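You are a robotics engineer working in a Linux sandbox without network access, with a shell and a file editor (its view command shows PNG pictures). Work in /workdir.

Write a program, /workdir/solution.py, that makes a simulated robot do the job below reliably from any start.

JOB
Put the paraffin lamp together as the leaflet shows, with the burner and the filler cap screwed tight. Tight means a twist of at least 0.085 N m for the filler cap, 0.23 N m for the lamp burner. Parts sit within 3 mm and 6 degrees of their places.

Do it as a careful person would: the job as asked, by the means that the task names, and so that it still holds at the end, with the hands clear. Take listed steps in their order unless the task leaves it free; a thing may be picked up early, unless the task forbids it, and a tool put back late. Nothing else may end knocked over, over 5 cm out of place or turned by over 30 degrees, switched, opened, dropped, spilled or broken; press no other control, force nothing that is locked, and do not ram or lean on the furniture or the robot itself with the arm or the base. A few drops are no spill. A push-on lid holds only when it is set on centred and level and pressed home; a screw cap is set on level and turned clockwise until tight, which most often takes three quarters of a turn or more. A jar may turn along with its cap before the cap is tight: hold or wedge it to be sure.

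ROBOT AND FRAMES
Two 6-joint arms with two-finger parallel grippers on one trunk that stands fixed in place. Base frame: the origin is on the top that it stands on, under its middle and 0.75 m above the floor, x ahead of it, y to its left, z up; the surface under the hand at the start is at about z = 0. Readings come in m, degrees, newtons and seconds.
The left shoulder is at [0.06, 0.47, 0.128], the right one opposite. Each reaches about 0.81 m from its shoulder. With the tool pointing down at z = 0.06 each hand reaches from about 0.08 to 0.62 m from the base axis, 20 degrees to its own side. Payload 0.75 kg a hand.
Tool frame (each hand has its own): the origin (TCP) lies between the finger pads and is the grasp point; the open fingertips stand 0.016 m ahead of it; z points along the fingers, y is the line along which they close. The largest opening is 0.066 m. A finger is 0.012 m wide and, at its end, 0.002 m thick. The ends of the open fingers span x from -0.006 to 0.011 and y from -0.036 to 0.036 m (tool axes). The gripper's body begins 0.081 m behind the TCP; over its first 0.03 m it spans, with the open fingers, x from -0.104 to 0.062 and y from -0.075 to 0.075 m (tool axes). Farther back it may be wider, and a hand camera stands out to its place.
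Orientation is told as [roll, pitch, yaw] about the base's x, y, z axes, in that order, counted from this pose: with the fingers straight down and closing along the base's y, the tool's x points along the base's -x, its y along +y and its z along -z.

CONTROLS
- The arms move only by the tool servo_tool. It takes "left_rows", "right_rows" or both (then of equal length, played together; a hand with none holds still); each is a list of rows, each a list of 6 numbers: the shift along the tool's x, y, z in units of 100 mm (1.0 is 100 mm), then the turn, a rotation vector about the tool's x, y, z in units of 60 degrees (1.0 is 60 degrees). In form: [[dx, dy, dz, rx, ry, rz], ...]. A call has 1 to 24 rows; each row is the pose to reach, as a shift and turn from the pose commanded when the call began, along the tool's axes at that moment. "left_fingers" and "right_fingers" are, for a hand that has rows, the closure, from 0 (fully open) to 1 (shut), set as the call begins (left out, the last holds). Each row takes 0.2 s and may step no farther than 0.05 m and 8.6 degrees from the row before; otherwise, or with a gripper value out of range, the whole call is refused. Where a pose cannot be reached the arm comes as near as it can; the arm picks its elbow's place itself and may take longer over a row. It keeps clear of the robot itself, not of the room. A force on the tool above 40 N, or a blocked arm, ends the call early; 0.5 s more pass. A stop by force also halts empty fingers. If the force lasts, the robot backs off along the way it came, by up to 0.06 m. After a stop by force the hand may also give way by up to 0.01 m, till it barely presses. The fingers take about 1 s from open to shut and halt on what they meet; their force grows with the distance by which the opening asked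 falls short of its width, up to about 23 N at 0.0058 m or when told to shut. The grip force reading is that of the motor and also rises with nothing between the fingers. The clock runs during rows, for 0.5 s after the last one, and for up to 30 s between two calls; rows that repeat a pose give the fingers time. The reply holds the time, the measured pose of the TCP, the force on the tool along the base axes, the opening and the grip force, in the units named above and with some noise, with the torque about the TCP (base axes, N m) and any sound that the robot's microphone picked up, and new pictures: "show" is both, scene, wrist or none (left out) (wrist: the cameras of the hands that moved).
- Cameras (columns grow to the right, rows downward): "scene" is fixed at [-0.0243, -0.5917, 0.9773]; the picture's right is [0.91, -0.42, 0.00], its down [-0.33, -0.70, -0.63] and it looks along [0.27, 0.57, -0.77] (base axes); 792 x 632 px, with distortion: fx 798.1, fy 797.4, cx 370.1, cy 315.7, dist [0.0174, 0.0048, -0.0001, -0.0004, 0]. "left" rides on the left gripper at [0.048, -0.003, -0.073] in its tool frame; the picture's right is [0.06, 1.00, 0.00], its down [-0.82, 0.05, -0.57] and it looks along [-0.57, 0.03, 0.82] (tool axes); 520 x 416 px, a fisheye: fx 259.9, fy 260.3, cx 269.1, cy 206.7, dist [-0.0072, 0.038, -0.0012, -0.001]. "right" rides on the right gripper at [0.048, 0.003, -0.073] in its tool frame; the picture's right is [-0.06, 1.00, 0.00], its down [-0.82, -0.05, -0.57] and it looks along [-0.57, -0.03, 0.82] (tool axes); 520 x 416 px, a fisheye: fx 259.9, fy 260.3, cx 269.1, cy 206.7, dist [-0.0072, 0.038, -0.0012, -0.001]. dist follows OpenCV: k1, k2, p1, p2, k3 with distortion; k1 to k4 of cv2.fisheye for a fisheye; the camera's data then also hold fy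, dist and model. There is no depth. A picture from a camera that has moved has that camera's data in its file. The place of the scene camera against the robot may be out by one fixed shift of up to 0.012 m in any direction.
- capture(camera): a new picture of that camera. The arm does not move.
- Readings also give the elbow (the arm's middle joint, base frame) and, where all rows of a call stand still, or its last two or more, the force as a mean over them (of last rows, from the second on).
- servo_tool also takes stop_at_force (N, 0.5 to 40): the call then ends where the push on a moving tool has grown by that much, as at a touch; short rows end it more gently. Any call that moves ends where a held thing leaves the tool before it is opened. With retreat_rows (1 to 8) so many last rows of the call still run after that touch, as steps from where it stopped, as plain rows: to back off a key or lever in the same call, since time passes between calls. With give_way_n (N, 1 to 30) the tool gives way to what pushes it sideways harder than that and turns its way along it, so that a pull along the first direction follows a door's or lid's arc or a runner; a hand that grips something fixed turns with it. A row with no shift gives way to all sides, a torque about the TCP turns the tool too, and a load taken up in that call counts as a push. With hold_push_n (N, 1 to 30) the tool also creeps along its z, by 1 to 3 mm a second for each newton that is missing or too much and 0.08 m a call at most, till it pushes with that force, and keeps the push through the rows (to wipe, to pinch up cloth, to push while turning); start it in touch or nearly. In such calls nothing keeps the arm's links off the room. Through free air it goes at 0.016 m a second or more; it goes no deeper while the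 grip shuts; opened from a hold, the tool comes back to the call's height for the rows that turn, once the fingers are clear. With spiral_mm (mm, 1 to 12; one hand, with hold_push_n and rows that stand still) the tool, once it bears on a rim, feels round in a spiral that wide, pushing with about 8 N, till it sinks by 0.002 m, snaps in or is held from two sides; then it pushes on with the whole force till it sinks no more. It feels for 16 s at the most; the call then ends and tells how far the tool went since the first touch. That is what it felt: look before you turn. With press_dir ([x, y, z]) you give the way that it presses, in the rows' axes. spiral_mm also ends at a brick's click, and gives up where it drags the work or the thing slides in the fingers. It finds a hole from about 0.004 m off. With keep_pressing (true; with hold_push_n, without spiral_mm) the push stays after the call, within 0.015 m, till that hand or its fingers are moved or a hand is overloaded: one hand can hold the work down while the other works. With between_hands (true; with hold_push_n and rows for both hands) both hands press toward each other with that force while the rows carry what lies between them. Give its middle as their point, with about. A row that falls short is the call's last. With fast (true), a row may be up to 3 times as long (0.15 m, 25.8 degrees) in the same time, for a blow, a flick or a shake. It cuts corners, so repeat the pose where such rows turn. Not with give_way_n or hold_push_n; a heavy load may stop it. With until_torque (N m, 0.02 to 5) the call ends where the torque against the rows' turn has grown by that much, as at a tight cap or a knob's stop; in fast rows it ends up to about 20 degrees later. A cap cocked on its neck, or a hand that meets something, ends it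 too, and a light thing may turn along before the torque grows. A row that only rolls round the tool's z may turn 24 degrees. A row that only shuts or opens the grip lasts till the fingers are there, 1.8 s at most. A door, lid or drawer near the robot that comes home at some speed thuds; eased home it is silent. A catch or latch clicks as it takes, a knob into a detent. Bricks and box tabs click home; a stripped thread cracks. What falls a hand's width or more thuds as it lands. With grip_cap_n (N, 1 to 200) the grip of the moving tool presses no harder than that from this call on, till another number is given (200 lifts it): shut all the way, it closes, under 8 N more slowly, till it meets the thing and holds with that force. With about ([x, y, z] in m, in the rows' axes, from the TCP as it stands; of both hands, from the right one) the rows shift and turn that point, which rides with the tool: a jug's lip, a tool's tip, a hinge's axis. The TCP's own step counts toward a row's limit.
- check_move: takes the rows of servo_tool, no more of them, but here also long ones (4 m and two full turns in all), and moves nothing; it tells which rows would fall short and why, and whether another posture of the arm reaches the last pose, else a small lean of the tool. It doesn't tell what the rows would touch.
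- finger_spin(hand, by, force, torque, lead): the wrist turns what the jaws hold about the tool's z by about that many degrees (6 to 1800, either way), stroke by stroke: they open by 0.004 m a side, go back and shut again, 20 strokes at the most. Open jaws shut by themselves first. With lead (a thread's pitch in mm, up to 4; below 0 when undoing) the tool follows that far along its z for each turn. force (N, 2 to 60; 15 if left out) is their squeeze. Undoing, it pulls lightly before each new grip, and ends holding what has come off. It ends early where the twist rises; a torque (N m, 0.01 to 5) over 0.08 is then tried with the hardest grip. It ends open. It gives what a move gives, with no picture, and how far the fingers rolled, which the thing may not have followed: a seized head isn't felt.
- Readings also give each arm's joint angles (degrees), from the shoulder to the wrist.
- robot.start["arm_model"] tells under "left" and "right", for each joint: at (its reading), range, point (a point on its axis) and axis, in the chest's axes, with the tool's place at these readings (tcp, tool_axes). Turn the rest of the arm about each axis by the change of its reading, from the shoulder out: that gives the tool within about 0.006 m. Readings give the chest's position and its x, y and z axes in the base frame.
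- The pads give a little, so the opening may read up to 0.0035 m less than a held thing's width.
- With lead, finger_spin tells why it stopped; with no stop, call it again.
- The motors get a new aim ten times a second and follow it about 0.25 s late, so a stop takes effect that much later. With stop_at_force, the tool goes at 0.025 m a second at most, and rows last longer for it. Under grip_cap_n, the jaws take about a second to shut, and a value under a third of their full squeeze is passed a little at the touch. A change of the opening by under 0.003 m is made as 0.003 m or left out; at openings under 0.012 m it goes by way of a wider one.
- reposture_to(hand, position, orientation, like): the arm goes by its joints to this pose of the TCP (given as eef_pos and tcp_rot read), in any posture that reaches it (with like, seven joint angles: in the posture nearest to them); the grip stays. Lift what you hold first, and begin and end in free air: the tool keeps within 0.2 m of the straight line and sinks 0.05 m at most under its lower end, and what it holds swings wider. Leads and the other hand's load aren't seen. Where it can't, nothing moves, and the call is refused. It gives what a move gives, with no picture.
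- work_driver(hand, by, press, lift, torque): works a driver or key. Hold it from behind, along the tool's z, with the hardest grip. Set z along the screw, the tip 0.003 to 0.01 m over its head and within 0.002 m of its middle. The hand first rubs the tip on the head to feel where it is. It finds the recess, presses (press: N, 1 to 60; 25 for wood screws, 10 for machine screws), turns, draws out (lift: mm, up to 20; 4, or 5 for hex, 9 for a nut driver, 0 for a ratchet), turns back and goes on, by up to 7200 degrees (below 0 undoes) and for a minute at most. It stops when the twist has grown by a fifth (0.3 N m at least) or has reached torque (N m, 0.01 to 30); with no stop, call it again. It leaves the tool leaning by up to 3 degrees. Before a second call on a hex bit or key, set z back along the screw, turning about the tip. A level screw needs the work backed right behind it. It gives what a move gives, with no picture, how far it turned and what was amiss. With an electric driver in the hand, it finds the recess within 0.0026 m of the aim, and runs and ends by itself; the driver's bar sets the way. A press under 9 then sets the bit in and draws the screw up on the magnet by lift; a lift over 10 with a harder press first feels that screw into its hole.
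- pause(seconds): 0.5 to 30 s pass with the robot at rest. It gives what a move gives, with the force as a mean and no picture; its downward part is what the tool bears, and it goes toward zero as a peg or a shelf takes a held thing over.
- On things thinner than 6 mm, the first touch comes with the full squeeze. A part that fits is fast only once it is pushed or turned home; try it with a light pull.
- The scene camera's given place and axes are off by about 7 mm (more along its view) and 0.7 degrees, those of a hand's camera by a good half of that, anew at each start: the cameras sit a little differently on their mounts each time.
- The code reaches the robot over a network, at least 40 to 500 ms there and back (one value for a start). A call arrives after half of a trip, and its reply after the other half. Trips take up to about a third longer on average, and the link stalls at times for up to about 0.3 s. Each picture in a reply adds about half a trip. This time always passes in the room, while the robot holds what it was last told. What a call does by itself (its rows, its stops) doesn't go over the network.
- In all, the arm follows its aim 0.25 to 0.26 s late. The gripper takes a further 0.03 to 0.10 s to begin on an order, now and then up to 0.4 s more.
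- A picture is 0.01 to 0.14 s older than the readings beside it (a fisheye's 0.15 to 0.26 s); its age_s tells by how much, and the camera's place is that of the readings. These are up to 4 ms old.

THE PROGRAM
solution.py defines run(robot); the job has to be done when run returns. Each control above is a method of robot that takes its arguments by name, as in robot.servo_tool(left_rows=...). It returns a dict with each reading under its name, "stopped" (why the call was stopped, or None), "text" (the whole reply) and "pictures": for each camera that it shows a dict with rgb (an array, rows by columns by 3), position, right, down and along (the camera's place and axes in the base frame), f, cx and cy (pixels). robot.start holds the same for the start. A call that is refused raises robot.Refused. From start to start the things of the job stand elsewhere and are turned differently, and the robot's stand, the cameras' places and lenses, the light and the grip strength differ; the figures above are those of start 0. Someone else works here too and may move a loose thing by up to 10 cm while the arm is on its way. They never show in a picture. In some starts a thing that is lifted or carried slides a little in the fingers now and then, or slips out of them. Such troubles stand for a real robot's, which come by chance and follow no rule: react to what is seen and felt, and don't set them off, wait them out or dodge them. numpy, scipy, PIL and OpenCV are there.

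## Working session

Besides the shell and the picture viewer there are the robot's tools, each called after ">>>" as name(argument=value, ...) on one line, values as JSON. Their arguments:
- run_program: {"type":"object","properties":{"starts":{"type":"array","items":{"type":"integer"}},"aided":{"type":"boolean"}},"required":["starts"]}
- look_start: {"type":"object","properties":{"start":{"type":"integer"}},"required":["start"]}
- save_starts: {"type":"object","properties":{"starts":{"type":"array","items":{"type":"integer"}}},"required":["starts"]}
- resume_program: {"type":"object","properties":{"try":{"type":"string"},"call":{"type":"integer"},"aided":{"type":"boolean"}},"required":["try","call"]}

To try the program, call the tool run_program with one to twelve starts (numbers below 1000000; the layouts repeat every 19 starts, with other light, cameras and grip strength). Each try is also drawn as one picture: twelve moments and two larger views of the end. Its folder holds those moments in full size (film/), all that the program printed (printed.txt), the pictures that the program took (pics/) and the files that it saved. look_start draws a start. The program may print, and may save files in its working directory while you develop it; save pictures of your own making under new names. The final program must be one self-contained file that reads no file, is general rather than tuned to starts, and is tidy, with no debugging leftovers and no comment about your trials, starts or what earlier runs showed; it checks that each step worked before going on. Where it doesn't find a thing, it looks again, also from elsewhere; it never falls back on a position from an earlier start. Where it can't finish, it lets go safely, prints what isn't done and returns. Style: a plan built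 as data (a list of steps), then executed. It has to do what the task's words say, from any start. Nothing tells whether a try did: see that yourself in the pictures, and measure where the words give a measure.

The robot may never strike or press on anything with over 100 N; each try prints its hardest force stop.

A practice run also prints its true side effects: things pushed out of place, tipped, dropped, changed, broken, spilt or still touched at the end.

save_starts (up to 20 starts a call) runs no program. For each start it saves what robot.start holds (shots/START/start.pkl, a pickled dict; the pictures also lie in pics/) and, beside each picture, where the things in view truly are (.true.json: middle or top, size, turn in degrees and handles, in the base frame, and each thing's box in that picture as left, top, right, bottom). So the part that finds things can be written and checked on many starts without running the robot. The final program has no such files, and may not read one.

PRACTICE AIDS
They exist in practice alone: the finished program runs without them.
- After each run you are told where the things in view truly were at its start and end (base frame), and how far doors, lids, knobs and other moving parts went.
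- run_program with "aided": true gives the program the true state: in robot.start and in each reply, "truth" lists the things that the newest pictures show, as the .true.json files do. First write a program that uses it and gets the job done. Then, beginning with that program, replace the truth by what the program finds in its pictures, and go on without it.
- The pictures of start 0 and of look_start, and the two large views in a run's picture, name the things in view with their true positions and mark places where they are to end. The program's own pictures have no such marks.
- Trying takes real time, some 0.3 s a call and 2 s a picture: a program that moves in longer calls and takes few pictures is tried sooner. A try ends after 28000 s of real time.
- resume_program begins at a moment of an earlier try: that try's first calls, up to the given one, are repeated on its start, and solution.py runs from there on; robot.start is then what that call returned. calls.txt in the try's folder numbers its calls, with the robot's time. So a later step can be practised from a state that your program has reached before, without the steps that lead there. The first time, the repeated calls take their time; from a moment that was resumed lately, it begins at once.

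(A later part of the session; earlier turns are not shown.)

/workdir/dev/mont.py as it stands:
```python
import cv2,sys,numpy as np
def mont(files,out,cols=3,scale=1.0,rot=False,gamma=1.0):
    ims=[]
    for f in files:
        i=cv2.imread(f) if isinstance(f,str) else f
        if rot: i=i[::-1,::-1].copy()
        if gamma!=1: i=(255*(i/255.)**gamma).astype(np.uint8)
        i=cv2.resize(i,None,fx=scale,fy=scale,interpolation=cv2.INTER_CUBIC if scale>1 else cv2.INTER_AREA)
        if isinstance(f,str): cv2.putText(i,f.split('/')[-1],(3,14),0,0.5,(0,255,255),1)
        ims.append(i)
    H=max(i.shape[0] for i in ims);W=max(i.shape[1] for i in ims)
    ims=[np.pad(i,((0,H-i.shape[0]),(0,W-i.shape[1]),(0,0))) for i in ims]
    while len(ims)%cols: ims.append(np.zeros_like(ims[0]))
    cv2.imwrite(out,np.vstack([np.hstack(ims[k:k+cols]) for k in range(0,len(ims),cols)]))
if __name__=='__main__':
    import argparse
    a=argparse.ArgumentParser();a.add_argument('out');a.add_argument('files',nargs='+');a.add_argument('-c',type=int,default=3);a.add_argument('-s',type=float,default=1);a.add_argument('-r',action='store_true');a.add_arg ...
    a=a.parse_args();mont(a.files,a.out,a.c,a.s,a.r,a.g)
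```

View /workdir/tmp/a.png

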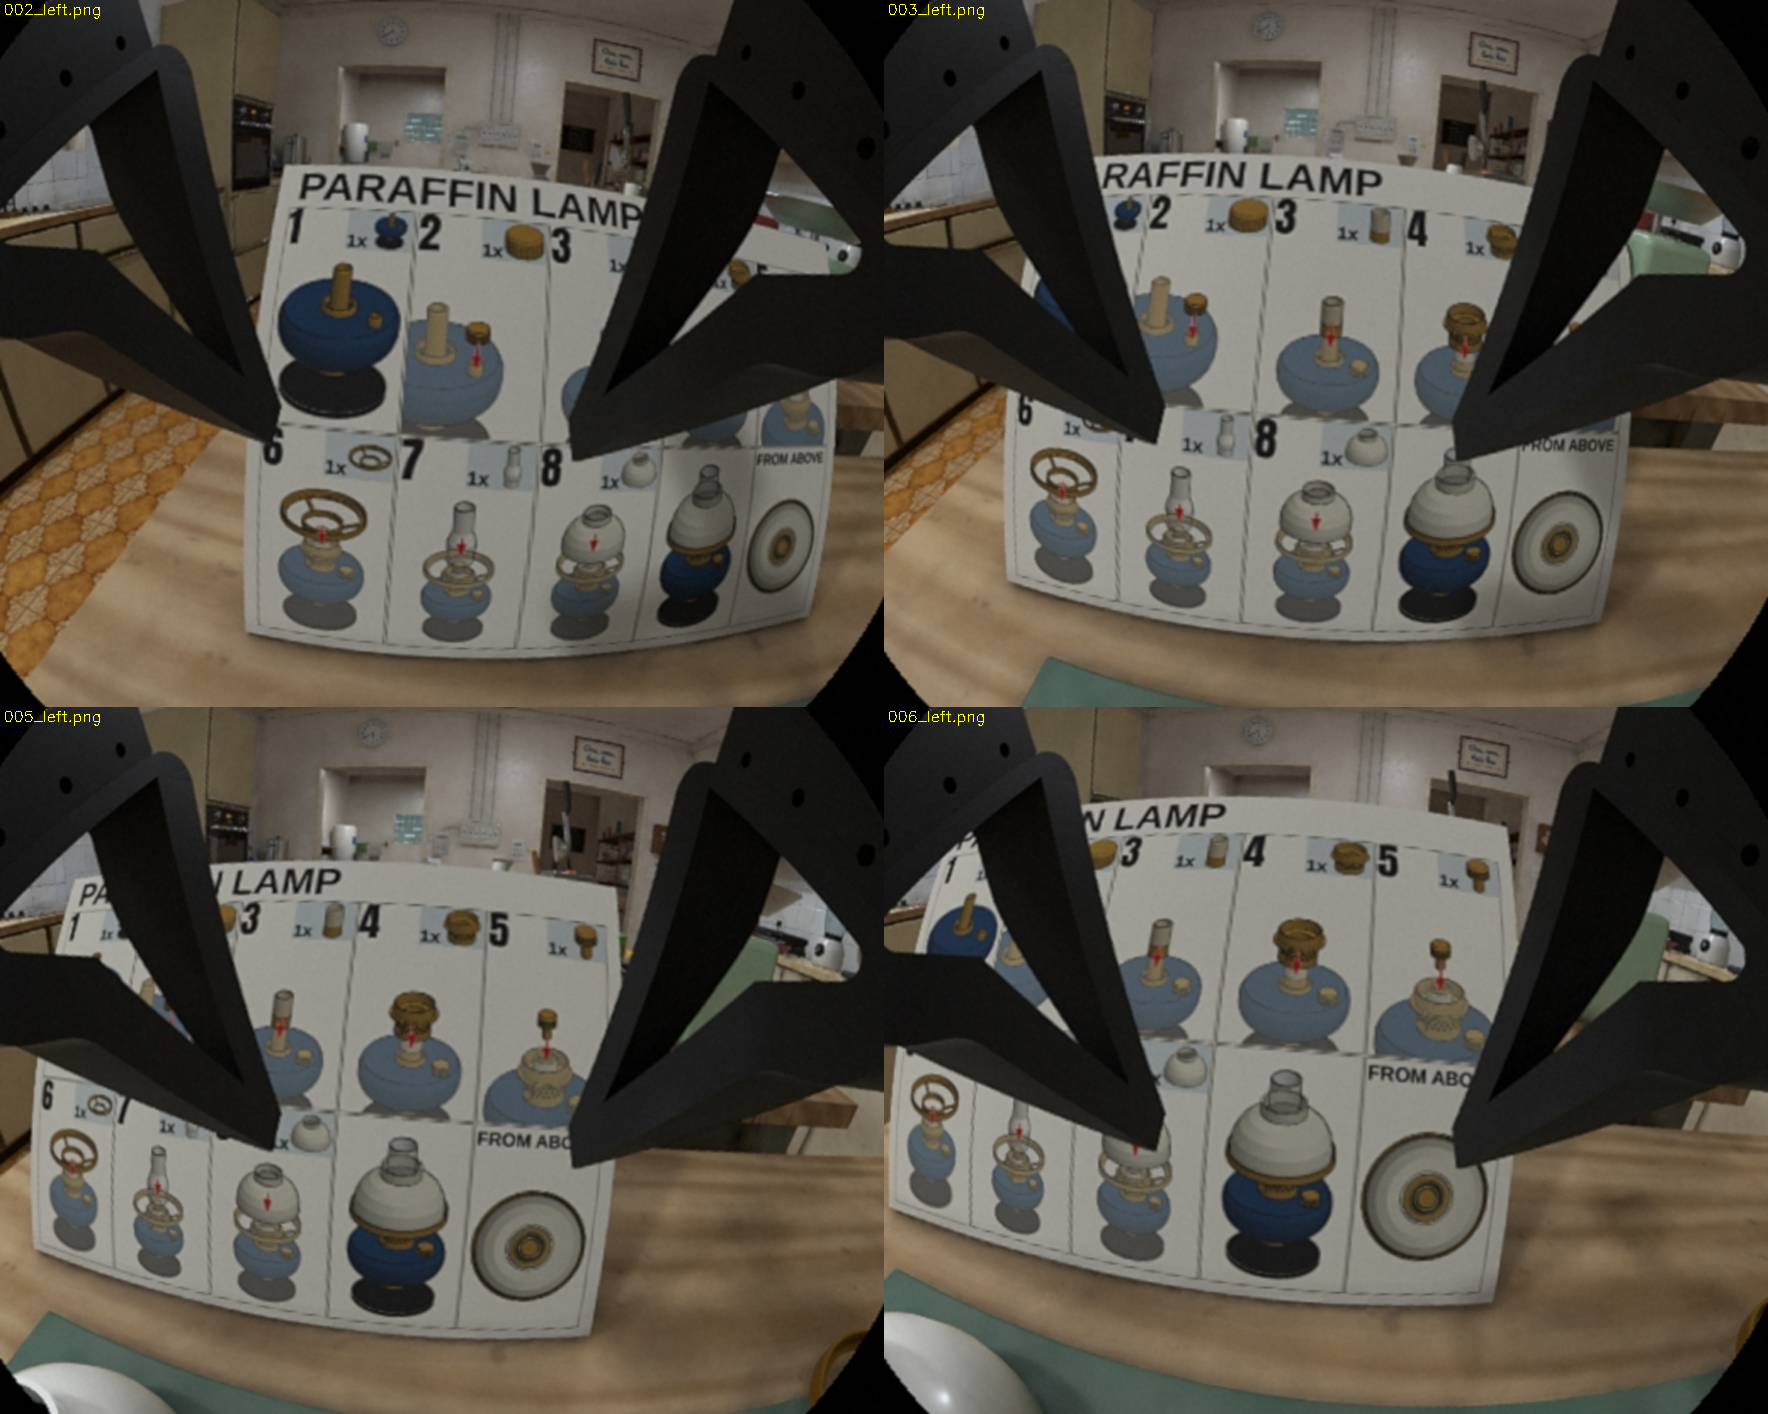

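View /workdir/tmp/b.png

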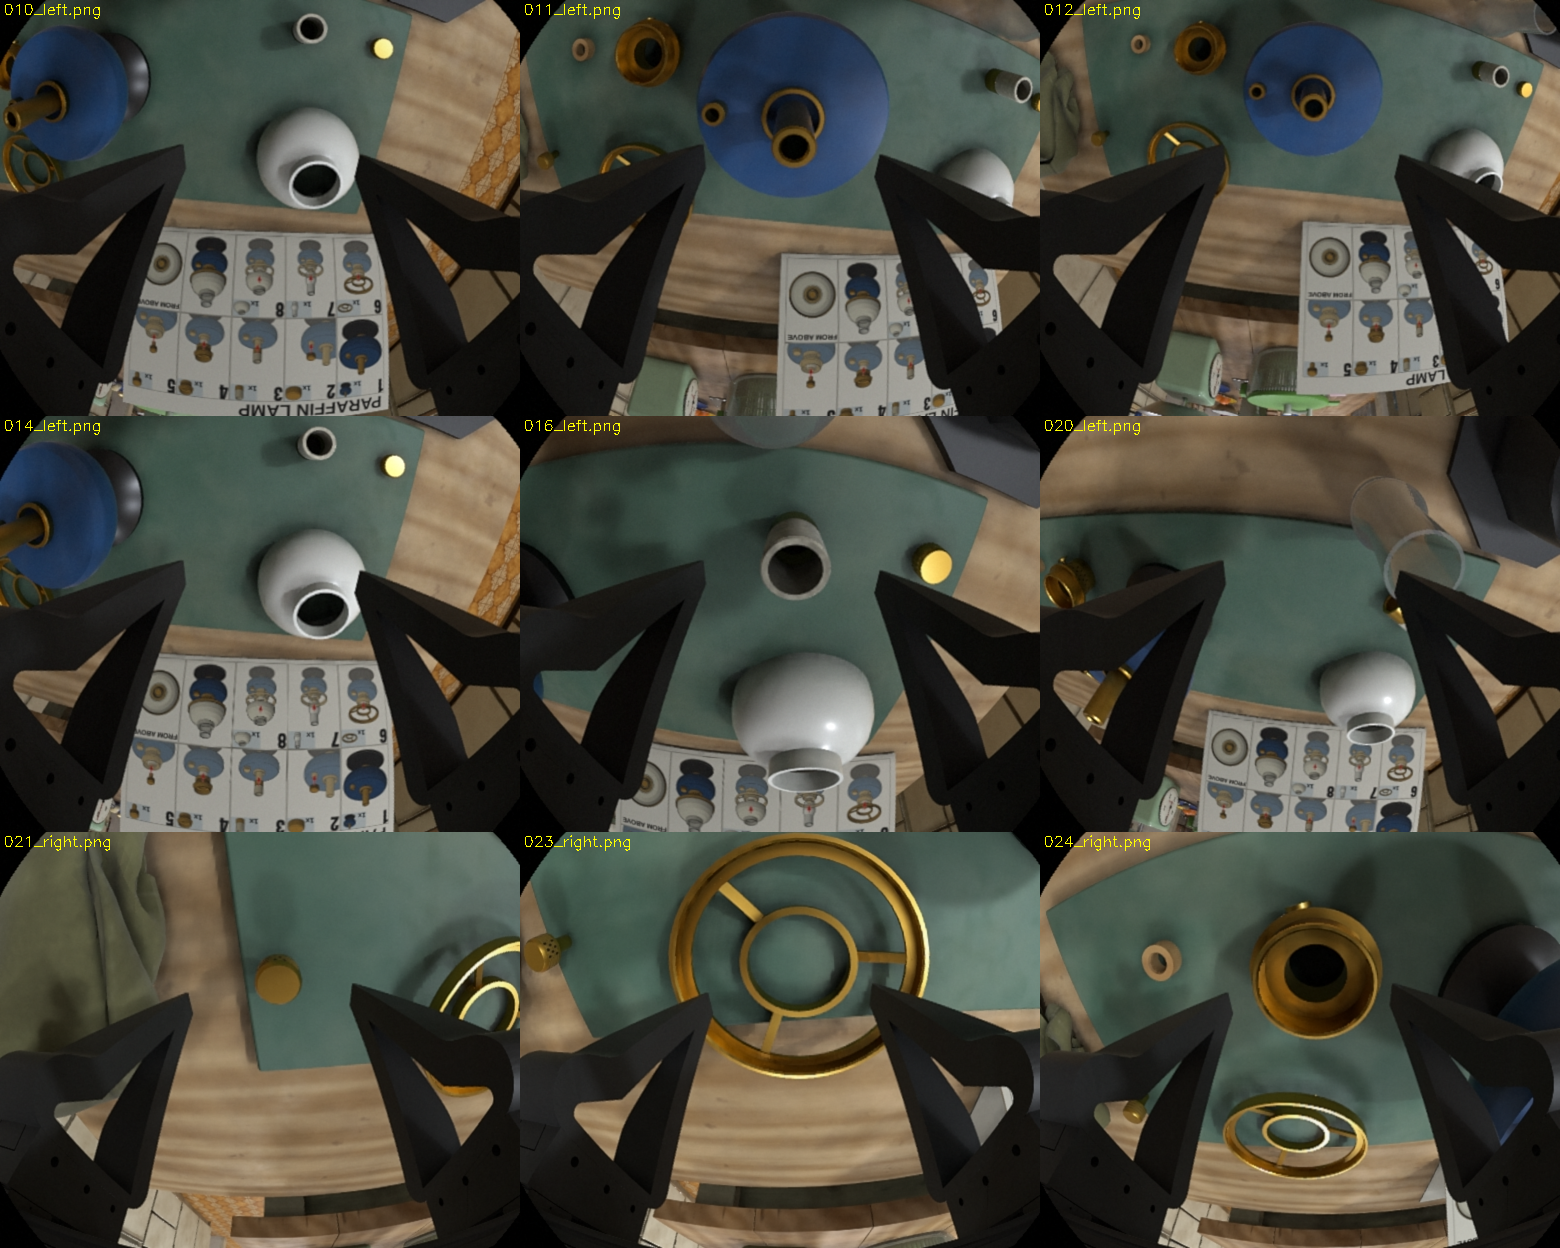

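```bash
cd /workdir
cat > dev/fitkin.py <<'E'
import pickle,numpy as np
for s in [0,1,5]:
    st=pickle.load(open(f'shots/{s}/start.pkl','rb'))
    for h in ['left','right']:
        m=st['arm_model'][h];P=np.array(m['point']);t=np.array(m['tcp'])
        print(h,m['at'],np.linalg.norm(P[3]-P[1]),np.linalg.norm(P[5]-P[3]),np.linalg.norm(t-P[5]),np.linalg.norm(P[6]-P[5]),P[1],m['range'])
        p=st['pictures'][h]
        from scipy.spatial.transform import Rotation as Rot
        R=Rot.from_euler('xyz',st[h+'_tcp_rot'],degrees=True).as_matrix()@np.diag([-1.,1,-1])
        print('  cam',R.T@(p['position']-st[h+'_eef_pos']),R.T@p['right'],R.T@p['down'],R.T@p['along'],p['f'],p['fy'],p['cx'],p['cy'],p['dist'])
for s in range(19):
    st=pickle.load(open(f'shots/{s}/start.pkl','rb'))
    p=st['pictures']['left'];print(s,p['f'],p['cx'],p['cy'],p['dist'],st['chest position'],st['arm_model']['left']['point'][1],st['arm_model']['right']['point'][1])
E
python3 dev/fitkin.py
```

```text
left [36.51, -8.55, 0.0, 81.13, -0.03, 108.0, 36.5] 0.30593440473408673 0.30002023265106637 0.19980985961658645 0.10480539108271096 [0.06 0.47 0.  ] [[-175.0, 175.0], [-104.0, 70.0], [0.0, 0.0], [2.0, 178.0], [-175.0, 175.0], [-105.0, 126.0], [-175.0, 175.0]]
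  cam [ 0.04671269 -0.00228838 -0.07329343] [6.02487980e-02 9.98123007e-01 1.88608445e-04] [-0.8161986   0.04932019 -0.57568184] [-0.57462054  0.03449248  0.81766907] 259.9 260.3 269.1 206.7 [-0.0072  0.038  -0.0012 -0.001 ]
right [0.05, -19.27, 0.0, 90.8, -0.09, 108.93, -0.21] 0.30590889166547613 0.3000369977186147 0.19970663484221046 0.10470405913812507 [ 0.06 -0.47  0.  ] [[-175.0, 175.0], [-104.0, 70.0], [0.0, 0.0], [2.0, 178.0], [-175.0, 175.0], [-105.0, 126.0], [-175.0, 175.0]]
  cam [ 0.04850608  0.0012402  -0.07296542] [-6.05930159e-02  9.98194786e-01 -7.65170647e-04] [-0.81633582 -0.05006818 -0.57542657] [-0.57440224 -0.03425788  0.81787091] 259.9 260.3 269.1 206.7 [-0.0072  0.038  -0.0012 -0.001 ]
left [60.51, 20.15, 0.0, 51.37, 0.01, 109.13, 60.39] 0.3059116866025226 0.2999671482012655 0.19971154197992666 0.10470649454546745 [0.06 0.47 0.  ] [[-175.0, 175.0], [-104.0, 70.0], [0.0, 0.0], [2.0, 178.0], [-175.0, 175.0], [-105.0, 126.0], [-175.0, 175.0]]
  cam [ 0.04877957 -0.00251518 -0.07347597] [ 5.92016768e-02  9.98260747e-01 -7.36644911e-04] [-0.81692779  0.04785203 -0.5747157 ] [-0.5737164   0.03462554  0.81841472] 259.9 260.3 269.1 206.7 [-0.0072  0.038  -0.0012 -0.001 ]
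right [60.01, 14.18, 0.0, 60.43, -0.01, 106.05, 59.87] 0.3058966165226415 0.29999261657580845 0.19971304414083724 0.10470749734379102 [ 0.06 -0.47  0.  ] [[-175.0, 175.0], [-104.0, 70.0], [0.0, 0.0], [2.0, 178.0], [-175.0, 175.0], [-105.0, 126.0], [-175.0, 175.0]]
  cam [ 0.04647733  0.00261523 -0.07308904] [-0.06118838  0.99813097 -0.00177257] [-0.81682255 -0.05115062 -0.5745806 ] [-0.57361815 -0.03362541  0.81840476] 259.9 260.3 269.1 206.7 [-0.0072  0.038  -0.0012 -0.001 ]
left [51.0, 14.55, 0.0, 59.86, -0.02, 106.25, 50.91] 0.30593708503546935 0.29997369884708225 0.19981301258927062 0.1048069177106168 [0.06 0.47 0.  ] [[-175.0, 175.0], [-104.0, 70.0], [0.0, 0.0], [2.0, 178.0], [-175.0, 175.0], [-105.0, 126.0], [-175.0, 175.0]]
  cam [ 0.04831196 -0.00216142 -0.07318615] [6.04606613e-02 9.98135980e-01 2.32162910e-04] [-0.81589581  0.04952837 -0.57599975] [-0.57501844  0.03466791  0.81743922] 259.9 260.3 269.1 206.7 [-0.0072  0.038  -0.0012 -0.001 ]
right [60.65, 21.42, 0.0, 49.57, 0.05, 109.79, 60.51] 0.3059101338628715 0.29995688023447636 0.19971702481260833 0.10470993267116546 [ 0.06 -0.47  0.  ] [[-175.0, 175.0], [-104.0, 70.0], [0.0, 0.0], [2.0, 178.0], [-175.0, 175.0], [-105.0, 126.0], [-175.0, 175.0]]
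  cam [ 0.04700616  0.00208819 -0.07310459] [-5.86253214e-02  9.98267678e-01 -5.04868461e-04] [-0.81632649 -0.04826832 -0.5756663 ] [-0.57464445 -0.03330596  0.81767609] 259.9 260.3 269.1 206.7 [-0.0072  0.038  -0.0012 -0.001 ]
0 259.9 269.1 206.7 [-0.0072  0.038  -0.0012 -0.001 ] [-0.0001, -0.0001, 0.1279] [0.06, 0.47, 0.0] [0.06, -0.47, 0.0]
1 259.9 269.1 206.7 [-0.0072  0.038  -0.0012 -0.001 ] [0.0, 0.0, 0.1281] [0.06, 0.47, 0.0] [0.06, -0.47, 0.0]
2 259.9 269.1 206.7 [-0.0072  0.038  -0.0012 -0.001 ] [-0.0001, 0.0, 0.128] [0.06, 0.47, 0.0] [0.06, -0.47, 0.0]
3 259.9 269.1 206.7 [-0.0072  0.038  -0.0012 -0.001 ] [0.0001, -0.0, 0.128] [0.06, 0.47, 0.0] [0.06, -0.47, 0.0]
4 259.9 269.1 206.7 [-0.0072  0.038  -0.0012 -0.001 ] [-0.0002, -0.0001, 0.1281] [0.06, 0.47, 0.0] [0.06, -0.47, 0.0]
5 259.9 269.1 206.7 [-0.0072  0.038  -0.0012 -0.001 ] [-0.0002, 0.0002, 0.128] [0.06, 0.47, 0.0] [0.06, -0.47, 0.0]
6 259.9 269.1 206.7 [-0.0072  0.038  -0.0012 -0.001 ] [0.0001, 0.0, 0.128] [0.06, 0.47, 0.0] [0.06, -0.47, 0.0]
7 259.9 269.1 206.7 [-0.0072  0.038  -0.0012 -0.001 ] [-0.0003, -0.0, 0.1278] [0.06, 0.47, 0.0] [0.06, -0.47, 0.0]
8 259.9 269.1 206.7 [-0.0072  0.038  -0.0012 -0.001 ] [0.0001, -0.0002, 0.1281] [0.06, 0.47, 0.0] [0.06, -0.47, 0.0]
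9 259.9 269.1 206.7 [-0.0072  0.038  -0.0012 -0.001 ] [-0.0, 0.0, 0.128] [0.06, 0.47, 0.0] [0.06, -0.47, 0.0]
10 259.9 269.1 206.7 [-0.0072  0.038  -0.0012 -0.001 ] [0.0003, 0.0001, 0.1281] [0.06, 0.47, 0.0] [0.06, -0.47, 0.0]
11 259.9 269.1 206.7 [-0.0072  0.038  -0.0012 -0.001 ] [0.0001, -0.0002, 0.1279] [0.06, 0.47, 0.0] [0.06, -0.47, 0.0]
12 259.9 269.1 206.7 [-0.0072  0.038  -0.0012 -0.001 ] [0.0, 0.0001, 0.1281] [0.06, 0.47, 0.0] [0.06, -0.47, 0.0]
13 259.9 269.1 206.7 [-0.0072  0.038  -0.0012 -0.001 ] [0.0002, -0.0001, 0.128] [0.06, 0.47, 0.0] [0.06, -0.47, 0.0]
14 259.9 269.1 206.7 [-0.0072  0.038  -0.0012 -0.001 ] [0.0001, 0.0, 0.1279] [0.06, 0.47, 0.0] [0.06, -0.47, 0.0]
15 259.9 269.1 206.7 [-0.0072  0.038  -0.0012 -0.001 ] [0.0001, -0.0, 0.128] [0.06, 0.47, 0.0] [0.06, -0.47, 0.0]
16 259.9 269.1 206.7 [-0.0072  0.038  -0.0012 -0.001 ] [-0.0001, -0.0002, 0.1279] [0.06, 0.47, 0.0] [0.06, -0.47, 0.0]
17 259.9 269.1 206.7 [-0.0072  0.038  -0.0012 -0.001 ] [-0.0, 0.0, 0.1278] [0.06, 0.47, 0.0] [0.06, -0.47, 0.0]
18 259.9 269.1 206.7 [-0.0072  0.038  -0.0012 -0.001 ] [-0.0003, 0.0001, 0.1282] [0.06, 0.47, 0.0] [0.06, -0.47, 0.0]
```

```bash
cd /workdir; cat > dev/kin.py <<'E'
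import numpy as np, cv2, pickle, os, sys, time
from scipy.spatial.transform import Rotation as Rot
DOWN=np.diag([-1.,1,-1])
def rpy2R(r): return Rot.from_euler('xyz',r,degrees=True).as_matrix()@DOWN
def R2rpy(R): return Rot.from_matrix(R@DOWN.T).as_euler('xyz',degrees=True)
def rx(a): c,s=np.cos(a),np.sin(a); return np.array([[1,0,0],[0,c,-s],[0,s,c]])
def ry(a): c,s=np.cos(a),np.sin(a); return np.array([[c,0,s],[0,1,0],[-s,0,c]])
def rz(a): c,s=np.cos(a),np.sin(a); return np.array([[c,-s,0],[s,c,0],[0,0,1]])
SH={'left':np.array([.06,.47,.128]),'right':np.array([.06,-.47,.128])}
SG={'left':np.array([-1,1,1,-1,1,-1.]),'right':np.ones(6)}
UP=np.array([.06,0,.3]);FORE=.3;HAND=.1997
LO=np.radians([-175,-104,2,-175,-105,-175]);HI=np.radians([175,70,178,175,126,175])
def chain(h,q):
    q=q*SG[h]
    A=rz(q[0]);B=A@ry(q[1]);C=B@ry(q[2]);D=C@rz(q[3]);E=D@ry(q[4]);F=E@rz(q[5])
    el=SH[h]+B@UP;wr=el+C[:,2]*FORE;p=wr+F[:,2]*HAND
    axes=np.array([A[:,2],B[:,1],C[:,1],D[:,2],E[:,1],F[:,2]])*SG[h][:,None]
    pts=np.array([SH[h],SH[h],el,wr,wr,wr])
    return p,F,pts,axes
def fk(h,q): return chain(h,q)[:2]
def ik(h,p,R,near=None):
    w=p-R[:,2]*HAND-SH[h];q1=np.arctan2(w[1],w[0]);r=np.hypot(w[0],w[1]);d=np.hypot(r,w[2]);u=np.hypot(.06,.3)
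    c=(d*d-u*u-FORE**2)/(2*u*FORE)
    if abs(c)>1: return None
    b=np.arccos(c);a0=np.arctan2(.06,.3)
    q2=np.arctan2(r,w[2])-np.arctan2(FORE*np.sin(b),u+FORE*np.cos(b))-a0;q3=b+a0
    M=(rz(q1)@ry(q2+q3)).T@R
    q5=np.arccos(np.clip(M[2,2],-1,1));q4=np.arctan2(M[1,2],M[0,2]);q6=np.arctan2(M[2,1],-M[2,0])
    wrap=lambda a:(a+np.pi)%(2*np.pi)-np.pi
    sols=[np.array([q1,q2,q3,q4,q5,q6])*SG[h],np.array([q1,q2,q3,wrap(q4+np.pi),-q5,wrap(q6+np.pi)])*SG[h]]
    near=np.radians([0,0,90,0,90,0]) if near is None else near
    return min(sols,key=lambda s:np.abs(s-near)[3:].sum())
def ok(q,m=1.): return q is not None and np.all(q>LO+np.radians(m)) and np.all(q<HI-np.radians(m))
def jread(r,h): return np.radians(np.delete(r[h+'_joint angles'],2))
def pread(r,h): return np.array(r[h+'_eef_pos']),rpy2R(r[h+'_tcp_rot'])
def camR(p): return np.array([p['right'],p['down'],p['along']]).T
E
cat > dev/t1.py <<'E'
from kin import *
np.set_printoptions(precision=4,suppress=True,linewidth=200)
l=pickle.load(open('runs/003_start0/log.pkl','rb'))
for r in l:
    for h in r['pictures']:
        if h=='scene':continue
        q=jread(r,h);p,R=pread(r,h);p2,R2=fk(h,q);c=r['pictures'][h]
        print(h,(p2-p)*1e3,np.degrees(Rot.from_matrix(R2@R.T).as_rotvec()).round(2),np.degrees(ik(h,p,R,q)-q).round(2),R.T@(c['position']-p),np.degrees(Rot.from_matrix(R.T@camR(c)).as_rotvec()).round(2))
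E
PYTHONPATH=dev python3 dev/t1.py
```

```text
Traceback (most recent call last):
  File "/workdir/dev/t1.py", line 1, in <module>
    from kin import *
  File "/workdir/dev/kin.py", line 1, in <module>
    import numpy as np, cv2, pickle, os, sys, time
ModuleNotFoundError: No module named 'cv2'
```

```bash
cd /workdir; echo $PYTHONPATH; python3 dev/t1.py; which gcc g++ cc clang
```

```text
left [0.5654 0.1542 0.0727] [-0.04  0.03 -0.01] [ 0.08 -0.11  0.13 -0.09 -0.03  0.11] [ 0.0469 -0.0021 -0.0726] [-28.04 -26.5   83.67]
left [ 0.2397  0.1408 -0.0411] [ 0.03  0.02 -0.07] [ 0.04 -0.05  0.05 -0.04 -0.02  0.14] [ 0.0467 -0.0018 -0.0728] [-28.13 -26.52  83.69]
left [ 0.5104 -0.1161  0.4253] [ 0.05 -0.05 -0.04] [-0.   -0.07  0.14  0.05 -0.04  0.04] [ 0.0467 -0.002  -0.0727] [-28.16 -26.5   83.68]
left [ 0.3421 -0.495  -0.3839] [ 0.07  0.09 -0.04] [-0.01 -0.17  0.18 -0.04 -0.11  0.08] [ 0.0469 -0.0022 -0.073 ] [-28.08 -26.44  83.63]
left [ 0.3838 -0.1533  0.3221] [-0.03  0.03 -0.05] [ 0.05 -0.05  0.14 -0.11 -0.04  0.16] [ 0.0468 -0.002  -0.0727] [-28.01 -26.52  83.69]
left [ 0.6153 -0.1275  0.2876] [ 0.03 -0.01 -0.03] [ 0.02 -0.09  0.16 -0.01 -0.06  0.08] [ 0.0467 -0.0022 -0.0726] [-28.13 -26.48  83.64]
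left [ 0.2771 -0.0411  0.2426] [0.02 0.1  0.  ] [-0.   -0.08  0.17 -0.01 -0.19  0.02] [ 0.0468 -0.0021 -0.0728] [-28.06 -26.46  83.69]
left [ 0.106  -0.1297 -0.1558] [0.07 0.15 0.02] [ 0.01 -0.13  0.1  -0.03 -0.13 -0.01] [ 0.0468 -0.002  -0.0733] [-28.13 -26.42  83.67]
left [ 0.594  -0.5497 -0.3494] [ 0.04 -0.    0.02] [ 0.02 -0.19  0.22  0.02 -0.06 -0.  ] [ 0.0468 -0.0021 -0.0732] [-28.19 -26.48  83.62]
left [ 0.293   0.0997 -0.0706] [ 0.03  0.11 -0.08] [ 0.08 -0.1   0.15 -0.09 -0.13  0.13] [ 0.0467 -0.0016 -0.0735] [-28.08 -26.46  83.7 ]
left [ 0.5055 -0.2009 -0.6229] [0.05 0.07 0.03] [ 0.06 -0.18  0.19 -0.04 -0.09 -0.  ] [ 0.0466 -0.002  -0.0733] [-28.11 -26.49  83.63]
left [ 0.1118 -0.4418  0.2429] [-0.02  0.04 -0.1 ] [-0.03 -0.08  0.12 -0.04 -0.07  0.07] [ 0.047  -0.002  -0.0732] [-28.11 -26.47  83.66]
left [ 0.5741 -0.5175  0.3924] [ 0.03 -0.09 -0.09] [-0.08 -0.09  0.15  0.09 -0.02 -0.03] [ 0.0468 -0.0023 -0.0732] [-28.2  -26.47  83.64]
left [ 0.407  -0.5177  0.1306] [-0.02  0.02  0.01] [-0.06 -0.12  0.12 -0.02 -0.01 -0.05] [ 0.0469 -0.0021 -0.0732] [-28.15 -26.48  83.65]
left [ 0.2596 -0.2625  0.2398] [ 0.02  0.07 -0.04] [-0.02 -0.12  0.12 -0.01 -0.07  0.02] [ 0.0469 -0.0019 -0.0732] [-28.17 -26.45  83.64]
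left [-0.1477 -0.4183 -0.4418] [ 0.06  0.11 -0.04] [-0.01 -0.15  0.03 -0.08  0.03  0.05] [ 0.0468 -0.0021 -0.0727] [-28.1  -26.48  83.63]
right [0.1372 0.5712 0.2871] [0.07 0.01 0.08] [-0.03 -0.03  0.11 -0.07 -0.05  0.08] [ 0.0485  0.0017 -0.0733] [-26.98 -28.54  90.22]
right [ 0.1137  0.6373 -0.3476] [0.03 0.03 0.04] [-0.02 -0.14  0.19 -0.05 -0.04  0.02] [ 0.0487  0.0017 -0.0731] [-26.91 -28.54  90.23]
right [0.0593 0.755  0.0673] [0.04 0.07 0.09] [ 0.   -0.13  0.22 -0.08 -0.08  0.11] [ 0.0484  0.0017 -0.0734] [-26.89 -28.55  90.21]which: no gcc in (/usr/local/sbin:/usr/local/bin:/usr/sbin:/usr/bin:/sbin:/bin)
which: no g++ in (/usr/local/sbin:/usr/local/bin:/usr/sbin:/usr/bin:/sbin:/bin)
which: no cc in (/usr/local/sbin:/usr/local/bin:/usr/sbin:/usr/bin:/sbin:/bin)
which: no clang in (/usr/local/sbin:/usr/local/bin:/usr/sbin:/usr/bin:/sbin:/bin)
```

```bash
cd /workdir; sed -i 's/UP=np.array(\[.06,0,.3\])/UP=np.array([.05955,0,.3])/; s/np.hypot(.06,.3)/np.hypot(UP[0],UP[2])/; s/np.arctan2(.06,.3)/np.arctan2(UP[0],UP[2])/' dev/kin.py
cat > dev/arm1.py <<'E'
CAMP=np.array([.048,0,-.073]);CAMA=np.array([-.574,0,.818])
def tool(yaw,lean=0,spin=0):
    """yaw: azimuth of lean dir (deg); lean outward from straight down; spin about tool z"""
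    return rz(np.radians(yaw))@ry(-np.radians(lean))@DOWN@rz(np.radians(spin))
class Arm:
    def __init__(s,robot,h,log):
        s.robot=robot;s.h=h;s.r=robot.start;s.log=log
        s.p,s.R=pread(s.r,h);s.q=jread(s.r,h)
    def path(s,p,R,v=0.04,w=7.5):
        d=np.array(p)-s.p; rv=Rot.from_matrix(s.R.T@R).as_rotvec()
        n=int(max(1,np.ceil(np.linalg.norm(d)/v),np.ceil(np.degrees(np.linalg.norm(rv))/w)))
        return [(s.p+d*k/n,s.R@Rot.from_rotvec(rv*k/n).as_matrix()) for k in range(1,n+1)]
    def feasible(s,P):
        q=s.q
        for p,R in P:
            q=ik(s.h,p,R,q)
            if not ok(q,.5): return False
        return True
    def send(s,P,**k):
        rows=[[float(x) for x in np.r_[s.R.T@(p-s.p)*10,np.degrees(Rot.from_matrix(s.R.T@R).as_rotvec())/60]] for p,R in P]
        if 'fingers' in k: k[s.h+'_fingers']=k.pop('fingers')
        s.r=r=s.robot.servo_tool(**{s.h+'_rows':rows},**k)
        s.p,s.R=P[-1]
        if r['stopped'] or 'out of reach' in r['text']:
            print('!!',r['stopped'],[l for l in r['text'].split('\n') if 'reach' in l]);s.p,s.R=pread(r,s.h)
        s.q=jread(r,s.h)
        r['cmd']=(s.h,s.p,s.R);s.log.append(r)
        return r
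    def go(s,p,R,hold=2,v=0.04,w=7.5,**kw):
        P=s.path(p,R,v,w)
        if not s.feasible(P): print('infeasible',s.h,p);return None
        P+=[P[-1]]*hold
        while len(P)>24: s.send(P[:20]);P=P[20:]
        return s.send(P,**kw)
E
cat dev/kin.py dev/arm1.py > solution.py; cat >> solution.py <<'E'
def run(robot):
    log=[];rng=np.random.default_rng(1)
    L=Arm(robot,'left',log); R=Arm(robot,'right',log)
    t=time.time()
    # friction study
    for A,c,yaw in ((L,[.29,.12,.25],-55),(R,[.3,-.2,.2],45)):
        A.go(c,tool(yaw))
        for amp in (.02,.005,.002):
            for k in range(14):
                A.go(np.array(c)+rng.uniform(-1,1,3)*amp,tool(yaw)@Rot.from_rotvec(rng.uniform(-1,1,3)*amp*4).as_matrix(),hold=int(rng.integers(0,4)))
        for ax in range(3):
            for k in list(range(0,8))+list(range(8,-9,-1))+list(range(-8,1)):
                A.go(np.array(c)+np.eye(3)[ax]*k*.0015,tool(yaw),hold=0)
        A.go([.3,.3,.28] if A is L else [.3,-.3,.25],tool(yaw))
    print('t',time.time()-t,len(log));t=time.time()
    n0=len(log)
    for A,s in ((L,1),(R,-1)):
        n=0
        while n<22:
            p=np.array([rng.uniform(.12,.42),rng.uniform(.05,.42) if s>0 else rng.uniform(-.3,0.02),rng.uniform(.22,.33)])
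            az=np.degrees(np.arctan2(p[1]-s*.47,p[0]-.06))
            Rt=tool(az+rng.uniform(-25,25),rng.uniform(-15,30),rng.uniform(-90,90) if n%2 else 0)
            if not A.feasible(A.path(p,Rt)): continue
            A.go(p,Rt,show='wrist',hold=2);n+=1
        A.go([.3,.4,.28] if A is L else [.29,-.15,.25],tool(0))
    print('t',time.time()-t,len(log)-n0)
    # font side views
    for p,lean,yaw in (([.26,-.03,.2],30,70),([.27,-.02,.17],55,70),([.27,-.03,.13],60,75)):
        R.go(p,tool(yaw,lean),show='wrist')
    R.go([.26,-.1,.25],tool(70,10))
    pickle.dump(log,open('log.pkl','wb'))
E
```

```text
(no output)
```

>>> run_program(starts=[0])

```text
start 0: the program ran to its end; ended at 417 s after 342 calls; force stops 0; side effects: none; picture: runs/004_start0/film.png
truly, at the start (base frame, m): round wick middle [0.223, 0.332, 0.039], turned 4.0 degrees; flame spreader middle [0.381, -0.257, 0.03], turned 115.0 degrees; shade ring middle [0.426, -0.089, 0.026], turned 64.0 degrees; lamp chimney middle [0.145, 0.314, 0.067], turned -162.0 degrees; opal lamp shade middle [0.38, 0.36, 0.052], turned -90.0 degrees; filler cap middle [0.224, 0.424, 0.019], turned 106.0 degrees; lamp burner middle [0.252, -0.054, 0.037], turned -79.0 degrees; khaki shorts middle [0.341, -0.424, 0.034], its own corners (two of the hem, then the upper outer ends) [[0.351, -0.378, 0.001], [0.222, -0.387, 0.001], [0.223, -0.491, 0.006], [0.371, -0.517, 0.002]], the middle of its top edge [0.265, -0.444, 0.001], 18% lying open; lamp font middle [0.29, 0.09, 0.095], turned -90.0 degrees; lamp board middle [0.32, 0.09, 0.012], turned -90.0 degrees; paraffin lamp leaflet middle [0.621, 0.318, 0.133], turned -87.0 degrees
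truly, at the end (base frame, m): round wick middle [0.223, 0.332, 0.039], turned 4.0 degrees; flame spreader middle [0.381, -0.257, 0.03], turned 115.0 degrees; shade ring middle [0.426, -0.089, 0.026], turned 64.0 degrees; lamp chimney middle [0.145, 0.314, 0.067], turned -162.0 degrees; opal lamp shade middle [0.38, 0.36, 0.052], turned -90.0 degrees; filler cap middle [0.224, 0.424, 0.019], turned 106.0 degrees; lamp burner middle [0.252, -0.054, 0.037], turned -79.0 degrees; lamp font middle [0.29, 0.09, 0.095], turned -90.0 degrees; lamp board middle [0.32, 0.09, 0.012], turned -90.0 degrees; paraffin lamp leaflet middle [0.621, 0.318, 0.133], turned -87.0 degrees; khaki shorts middle [0.341, -0.424, 0.034], its own corners (two of the hem, then the upper outer ends) [[0.351, -0.378, 0.001], [0.222, -0.387, 0.001], [0.223, -0.491, 0.006], [0.371, -0.517, 0.002]], the middle of its top edge [0.265, -0.444, 0.001], 18% lying open
t 111.91017556190491 292
t 83.52874708175659 46
```

```bash
cd /workdir; ls runs; cat runs/004*/printed.txt
```

```text
002_start1
003_start0
004_start0
t 111.91017556190491 292
t 83.52874708175659 46
```

```bash
cd /workdir; python3 -c "import matplotlib; print(matplotlib.__version__)"; cat > dev/plot.py <<'E'
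import numpy as np,cv2
COL=[(255,0,0),(0,0,255),(0,150,0),(200,0,200),(0,150,200),(0,0,0)]
def panel(series,w=520,h=260,title='',dots=False):
    im=np.full((h,w,3),255,np.uint8)
    S=[(np.arange(len(s)),np.array(s)) if not isinstance(s,tuple) else s for s in series]
    X=np.concatenate([s[0] for s in S]);Y=np.concatenate([s[1] for s in S])
    x0,x1,y0,y1=np.nanmin(X),np.nanmax(X)+1e-9,np.nanmin(Y),np.nanmax(Y)+1e-9
    f=lambda x,y:np.c_[45+(x-x0)/(x1-x0)*(w-55),h-18-(y-y0)/(y1-y0)*(h-36)].astype(np.int32)
    for y in np.linspace(y0,y1,5):
        p=f(np.array([x0,x1]),np.array([y,y]));cv2.line(im,tuple(p[0]),tuple(p[1]),(220,220,220));cv2.putText(im,'%.3g'%y,(0,p[0,1]+3),0,.35,(0,0,0))
    for x in np.linspace(x0,x1,5):
        p=f(np.array([x]),np.array([y0]));cv2.putText(im,'%.3g'%x,(p[0,0]-15,h-4),0,.35,(0,0,0))
    for s,c in zip(S,COL):
        p=f(*s)
        if dots:
            for a in p: cv2.circle(im,tuple(a),2,c,-1)
        else: cv2.polylines(im,[p],False,c,1,cv2.LINE_AA)
    cv2.putText(im,title,(50,12),0,.45,(0,0,0));return im
E
cat > dev/t2.py <<'E'
from kin import *
from plot import *
from mont import mont
np.set_printoptions(precision=2,suppress=True,linewidth=200)
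l=pickle.load(open('runs/004_start0/log.pkl','rb'))
P=[]
for h in ['left','right']:
    C=[];M=[];J=[]
    for r in l:
        if r['cmd'][0]!=h: continue
        q=jread(r,h);C.append(ik(h,*r['cmd'][1:],q));M.append(ik(h,*pread(r,h),q));J.append(q)
    C=np.degrees(C);M=np.degrees(M);J=np.degrees(J)
    print((M-J).std(0),(M-J).mean(0))
    for j in range(6):
        P.append(panel([C[15:145,j],M[15:145,j]],title=f'{h} j{j}'))
    print(np.c_[np.diff(C,axis=0),(M-C)[1:]][146:168])
mont(P,'tmp/a.png',3)
E
python3 dev/t2.py
```

```text
[0.04 0.04 0.06 0.05 0.05 0.05] [ 0.01 -0.02  0.02 -0.01 -0.06  0.05]
[[  17.42   24.72  -45.53   -9.6    30.48   44.32    0.02    0.3    -0.77   -0.1     0.61    0.04]
 [  22.86   -2.23   19.01   -6.61    7.8   -35.1     0.1     0.75   -0.48   -0.37   -0.07    0.51]
 [ -25.58  -56.25   40.38    7.47   -3.29  -10.46    0.25    0.04   -0.03   -0.2    -0.64    0.27]
 [  11.86   53.02  -44.47   -4.21   -2.76   49.02    0.07   -0.09   -0.03   -0.2     0.16   -0.01]
 [ -38.    -37.45   42.05   -0.73   -9.06  -57.98    0.11    0.29   -0.11    0.09    0.18    0.38]
 [  39.68   -1.37    1.71  -10.51  -17.08   67.17    0.14   -0.54   -0.02   -0.07    0.34    0.09]
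 [ -39.95   -2.28   -6.58    1.67    9.12   37.15   -0.04   -0.74    0.7     0.4    -0.27   -0.22]
 [  13.84   37.64  -31.23   17.55   -4.07  -84.65   -0.09   -0.37    0.38   -0.18   -0.11    0.54]
 [  10.79  -29.93   33.3    -6.93   15.12   59.24   -0.19    0.59   -0.24   -0.02   -0.39   -0.12]
 [  19.04   -4.99  -12.01   -2.06   26.79  -52.11    0.95    0.5     0.51   -0.29   -0.33    1.15]
 [   2.07   37.67  -30.29    3.04  -25.12  -67.66    0.3    -0.06    0.06   -0.47    0.45    0.19]
 [ -52.2   -15.37   11.81   -1.94    6.22   84.78   -0.17   -0.43    0.51    0.41   -0.21   -0.06]
 [  65.84   12.13   -5.42   -0.77   -3.38  102.92    0.31   -0.2     0.32   -0.72    0.18    0.18]
 [ -31.29  -35.18   41.16    0.89    0.34 -122.15    0.7     0.35   -0.29   -0.13   -0.25    0.91]
 [ -23.75    8.3    -6.79   -0.33  -12.4    30.06    0.08   -0.6     0.44    0.31    0.42   -0.48]
 [   1.79   11.85  -10.35    0.85   17.9   -15.69   -0.04   -0.47    0.43    0.05   -0.26    0.3 ]
 [   3.87   -5.34  -12.31   -0.01    8.71  -15.39    0.06    0.66    0.6    -0.01   -0.44    0.45]
 [  38.5    11.84    1.94   -8.23  -39.18   35.23    0.27   -0.3     0.65   -0.56    0.16    0.35]
 [ -31.21   21.29  -25.39    9.86   23.49  -94.95    0.09   -0.1    -0.07    0.09    0.35    0.3 ]
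 [  -4.61  -58.83   47.97    3.11    2.58   55.85   -0.26   -0.11    0.01    0.13   -0.35   -0.25]
 [ -15.39   21.81   -0.97  -11.95  -26.81   87.23   -0.15   -0.57    0.5     0.66    0.11   -0.67]
 [  -1.81    0.71  -10.97    7.24   28.87  -51.58   -0.49   -0.61    0.49    0.43   -0.22   -0.02]]
[0.04 0.04 0.05 0.06 0.05 0.06] [ 0.   -0.02  0.02  0.01 -0.04  0.05]
[[  -1.53  -28.61   34.83    4.12   -1.33   10.82    0.62    1.44   -0.12   -1.06   -0.04    0.31]
 [ -26.94    4.83    0.14    4.57  -19.97  -33.76    0.24   -0.49    0.98   -0.49    0.21    0.41]
 [  -6.97    3.6    -5.66   -0.44   13.11   60.11    0.32   -0.19    0.53   -0.6    -0.08   -0.09]
 [  38.24   25.21  -40.37   -4.76   30.8   -37.69   -0.09   -0.11    1.14   -0.29   -0.42    0.38]
 [  -8.01  -49.53   47.59    0.19    3.03   49.71    1.05    1.06   -0.28   -0.81   -0.2     0.18]
 [   0.34   41.78  -34.43   -0.54  -10.38  -50.8     0.43   -0.04    0.83   -0.62   -0.14    0.47]
 [ -10.66  -40.99   34.01    2.46    3.97    4.      0.99    0.95    0.03   -0.66   -0.38    0.67]
 [  20.87   25.82  -18.34   -9.25  -23.1     4.86    0.38   -0.12    1.15   -0.77   -0.02    0.59]
 [ -35.96    7.48   -4.31    5.47   13.11  -69.17    0.32   -0.19    0.75   -0.31   -0.25    0.37]
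 [  17.82    0.53   -5.01   -3.45   -2.69   73.36    0.26   -0.19    1.     -0.5    -0.18    0.13]
 [ -23.39   -2.21    1.86    3.49   18.32   35.62    0.28    1.07    0.46   -0.34   -0.16   -0.06]
 [  -6.34  -12.04   11.77   -4.07  -26.05  -43.02    0.23    1.52   -0.43   -0.38    0.43    0.34]
 [  28.32   16.47   -9.67    4.32  -13.1   -89.84   -0.01   -0.33    0.97   -0.64   -0.18    0.52]
 [  21.74    1.31  -12.08   -9.04   10.46   95.23    0.2     0.21    0.57   -0.59    0.21    0.01]
 [ -31.82  -34.6    45.4    15.35   -3.01 -106.15    0.66    0.89    0.1    -0.83   -0.27    0.61]
 [  -5.27   36.95  -30.62    6.17  -13.97   61.43    0.21   -0.14    0.49   -0.39    0.51   -0.25]
 [ -16.85  -29.37   24.55   -8.39    6.72   17.69    0.19    1.14   -0.24   -0.21   -0.05    0.03]
 [  25.71    5.53  -13.44   -0.94   45.88   12.99    0.1    -0.43    0.68   -0.55   -0.33   -0.14]
 [  25.48   16.85  -16.25   -6.23  -29.44  -57.75    0.4    -0.      0.82   -0.97    0.19    0.57]
 [ -23.59    1.89   10.45    4.75  -14.34   49.79    0.49   -0.21   -0.21   -0.76    0.09    0.02]
 [  -4.11    2.9   -20.44    6.77    9.65  -29.8     0.48   -0.1     0.57   -0.82    0.01    0.36]
 [   3.1    -3.87   14.3    -6.99   15.14   84.8     0.58    1.89   -0.44   -0.85   -0.09    0.2 ]]Traceback (most recent call last):
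  File "<string>", line 1, in <module>
    import matplotlib; print(matplotlib.__version__)
    ^^^^^^^^^^^^^^^^^
ModuleNotFoundError: No module named 'matplotlib'
```

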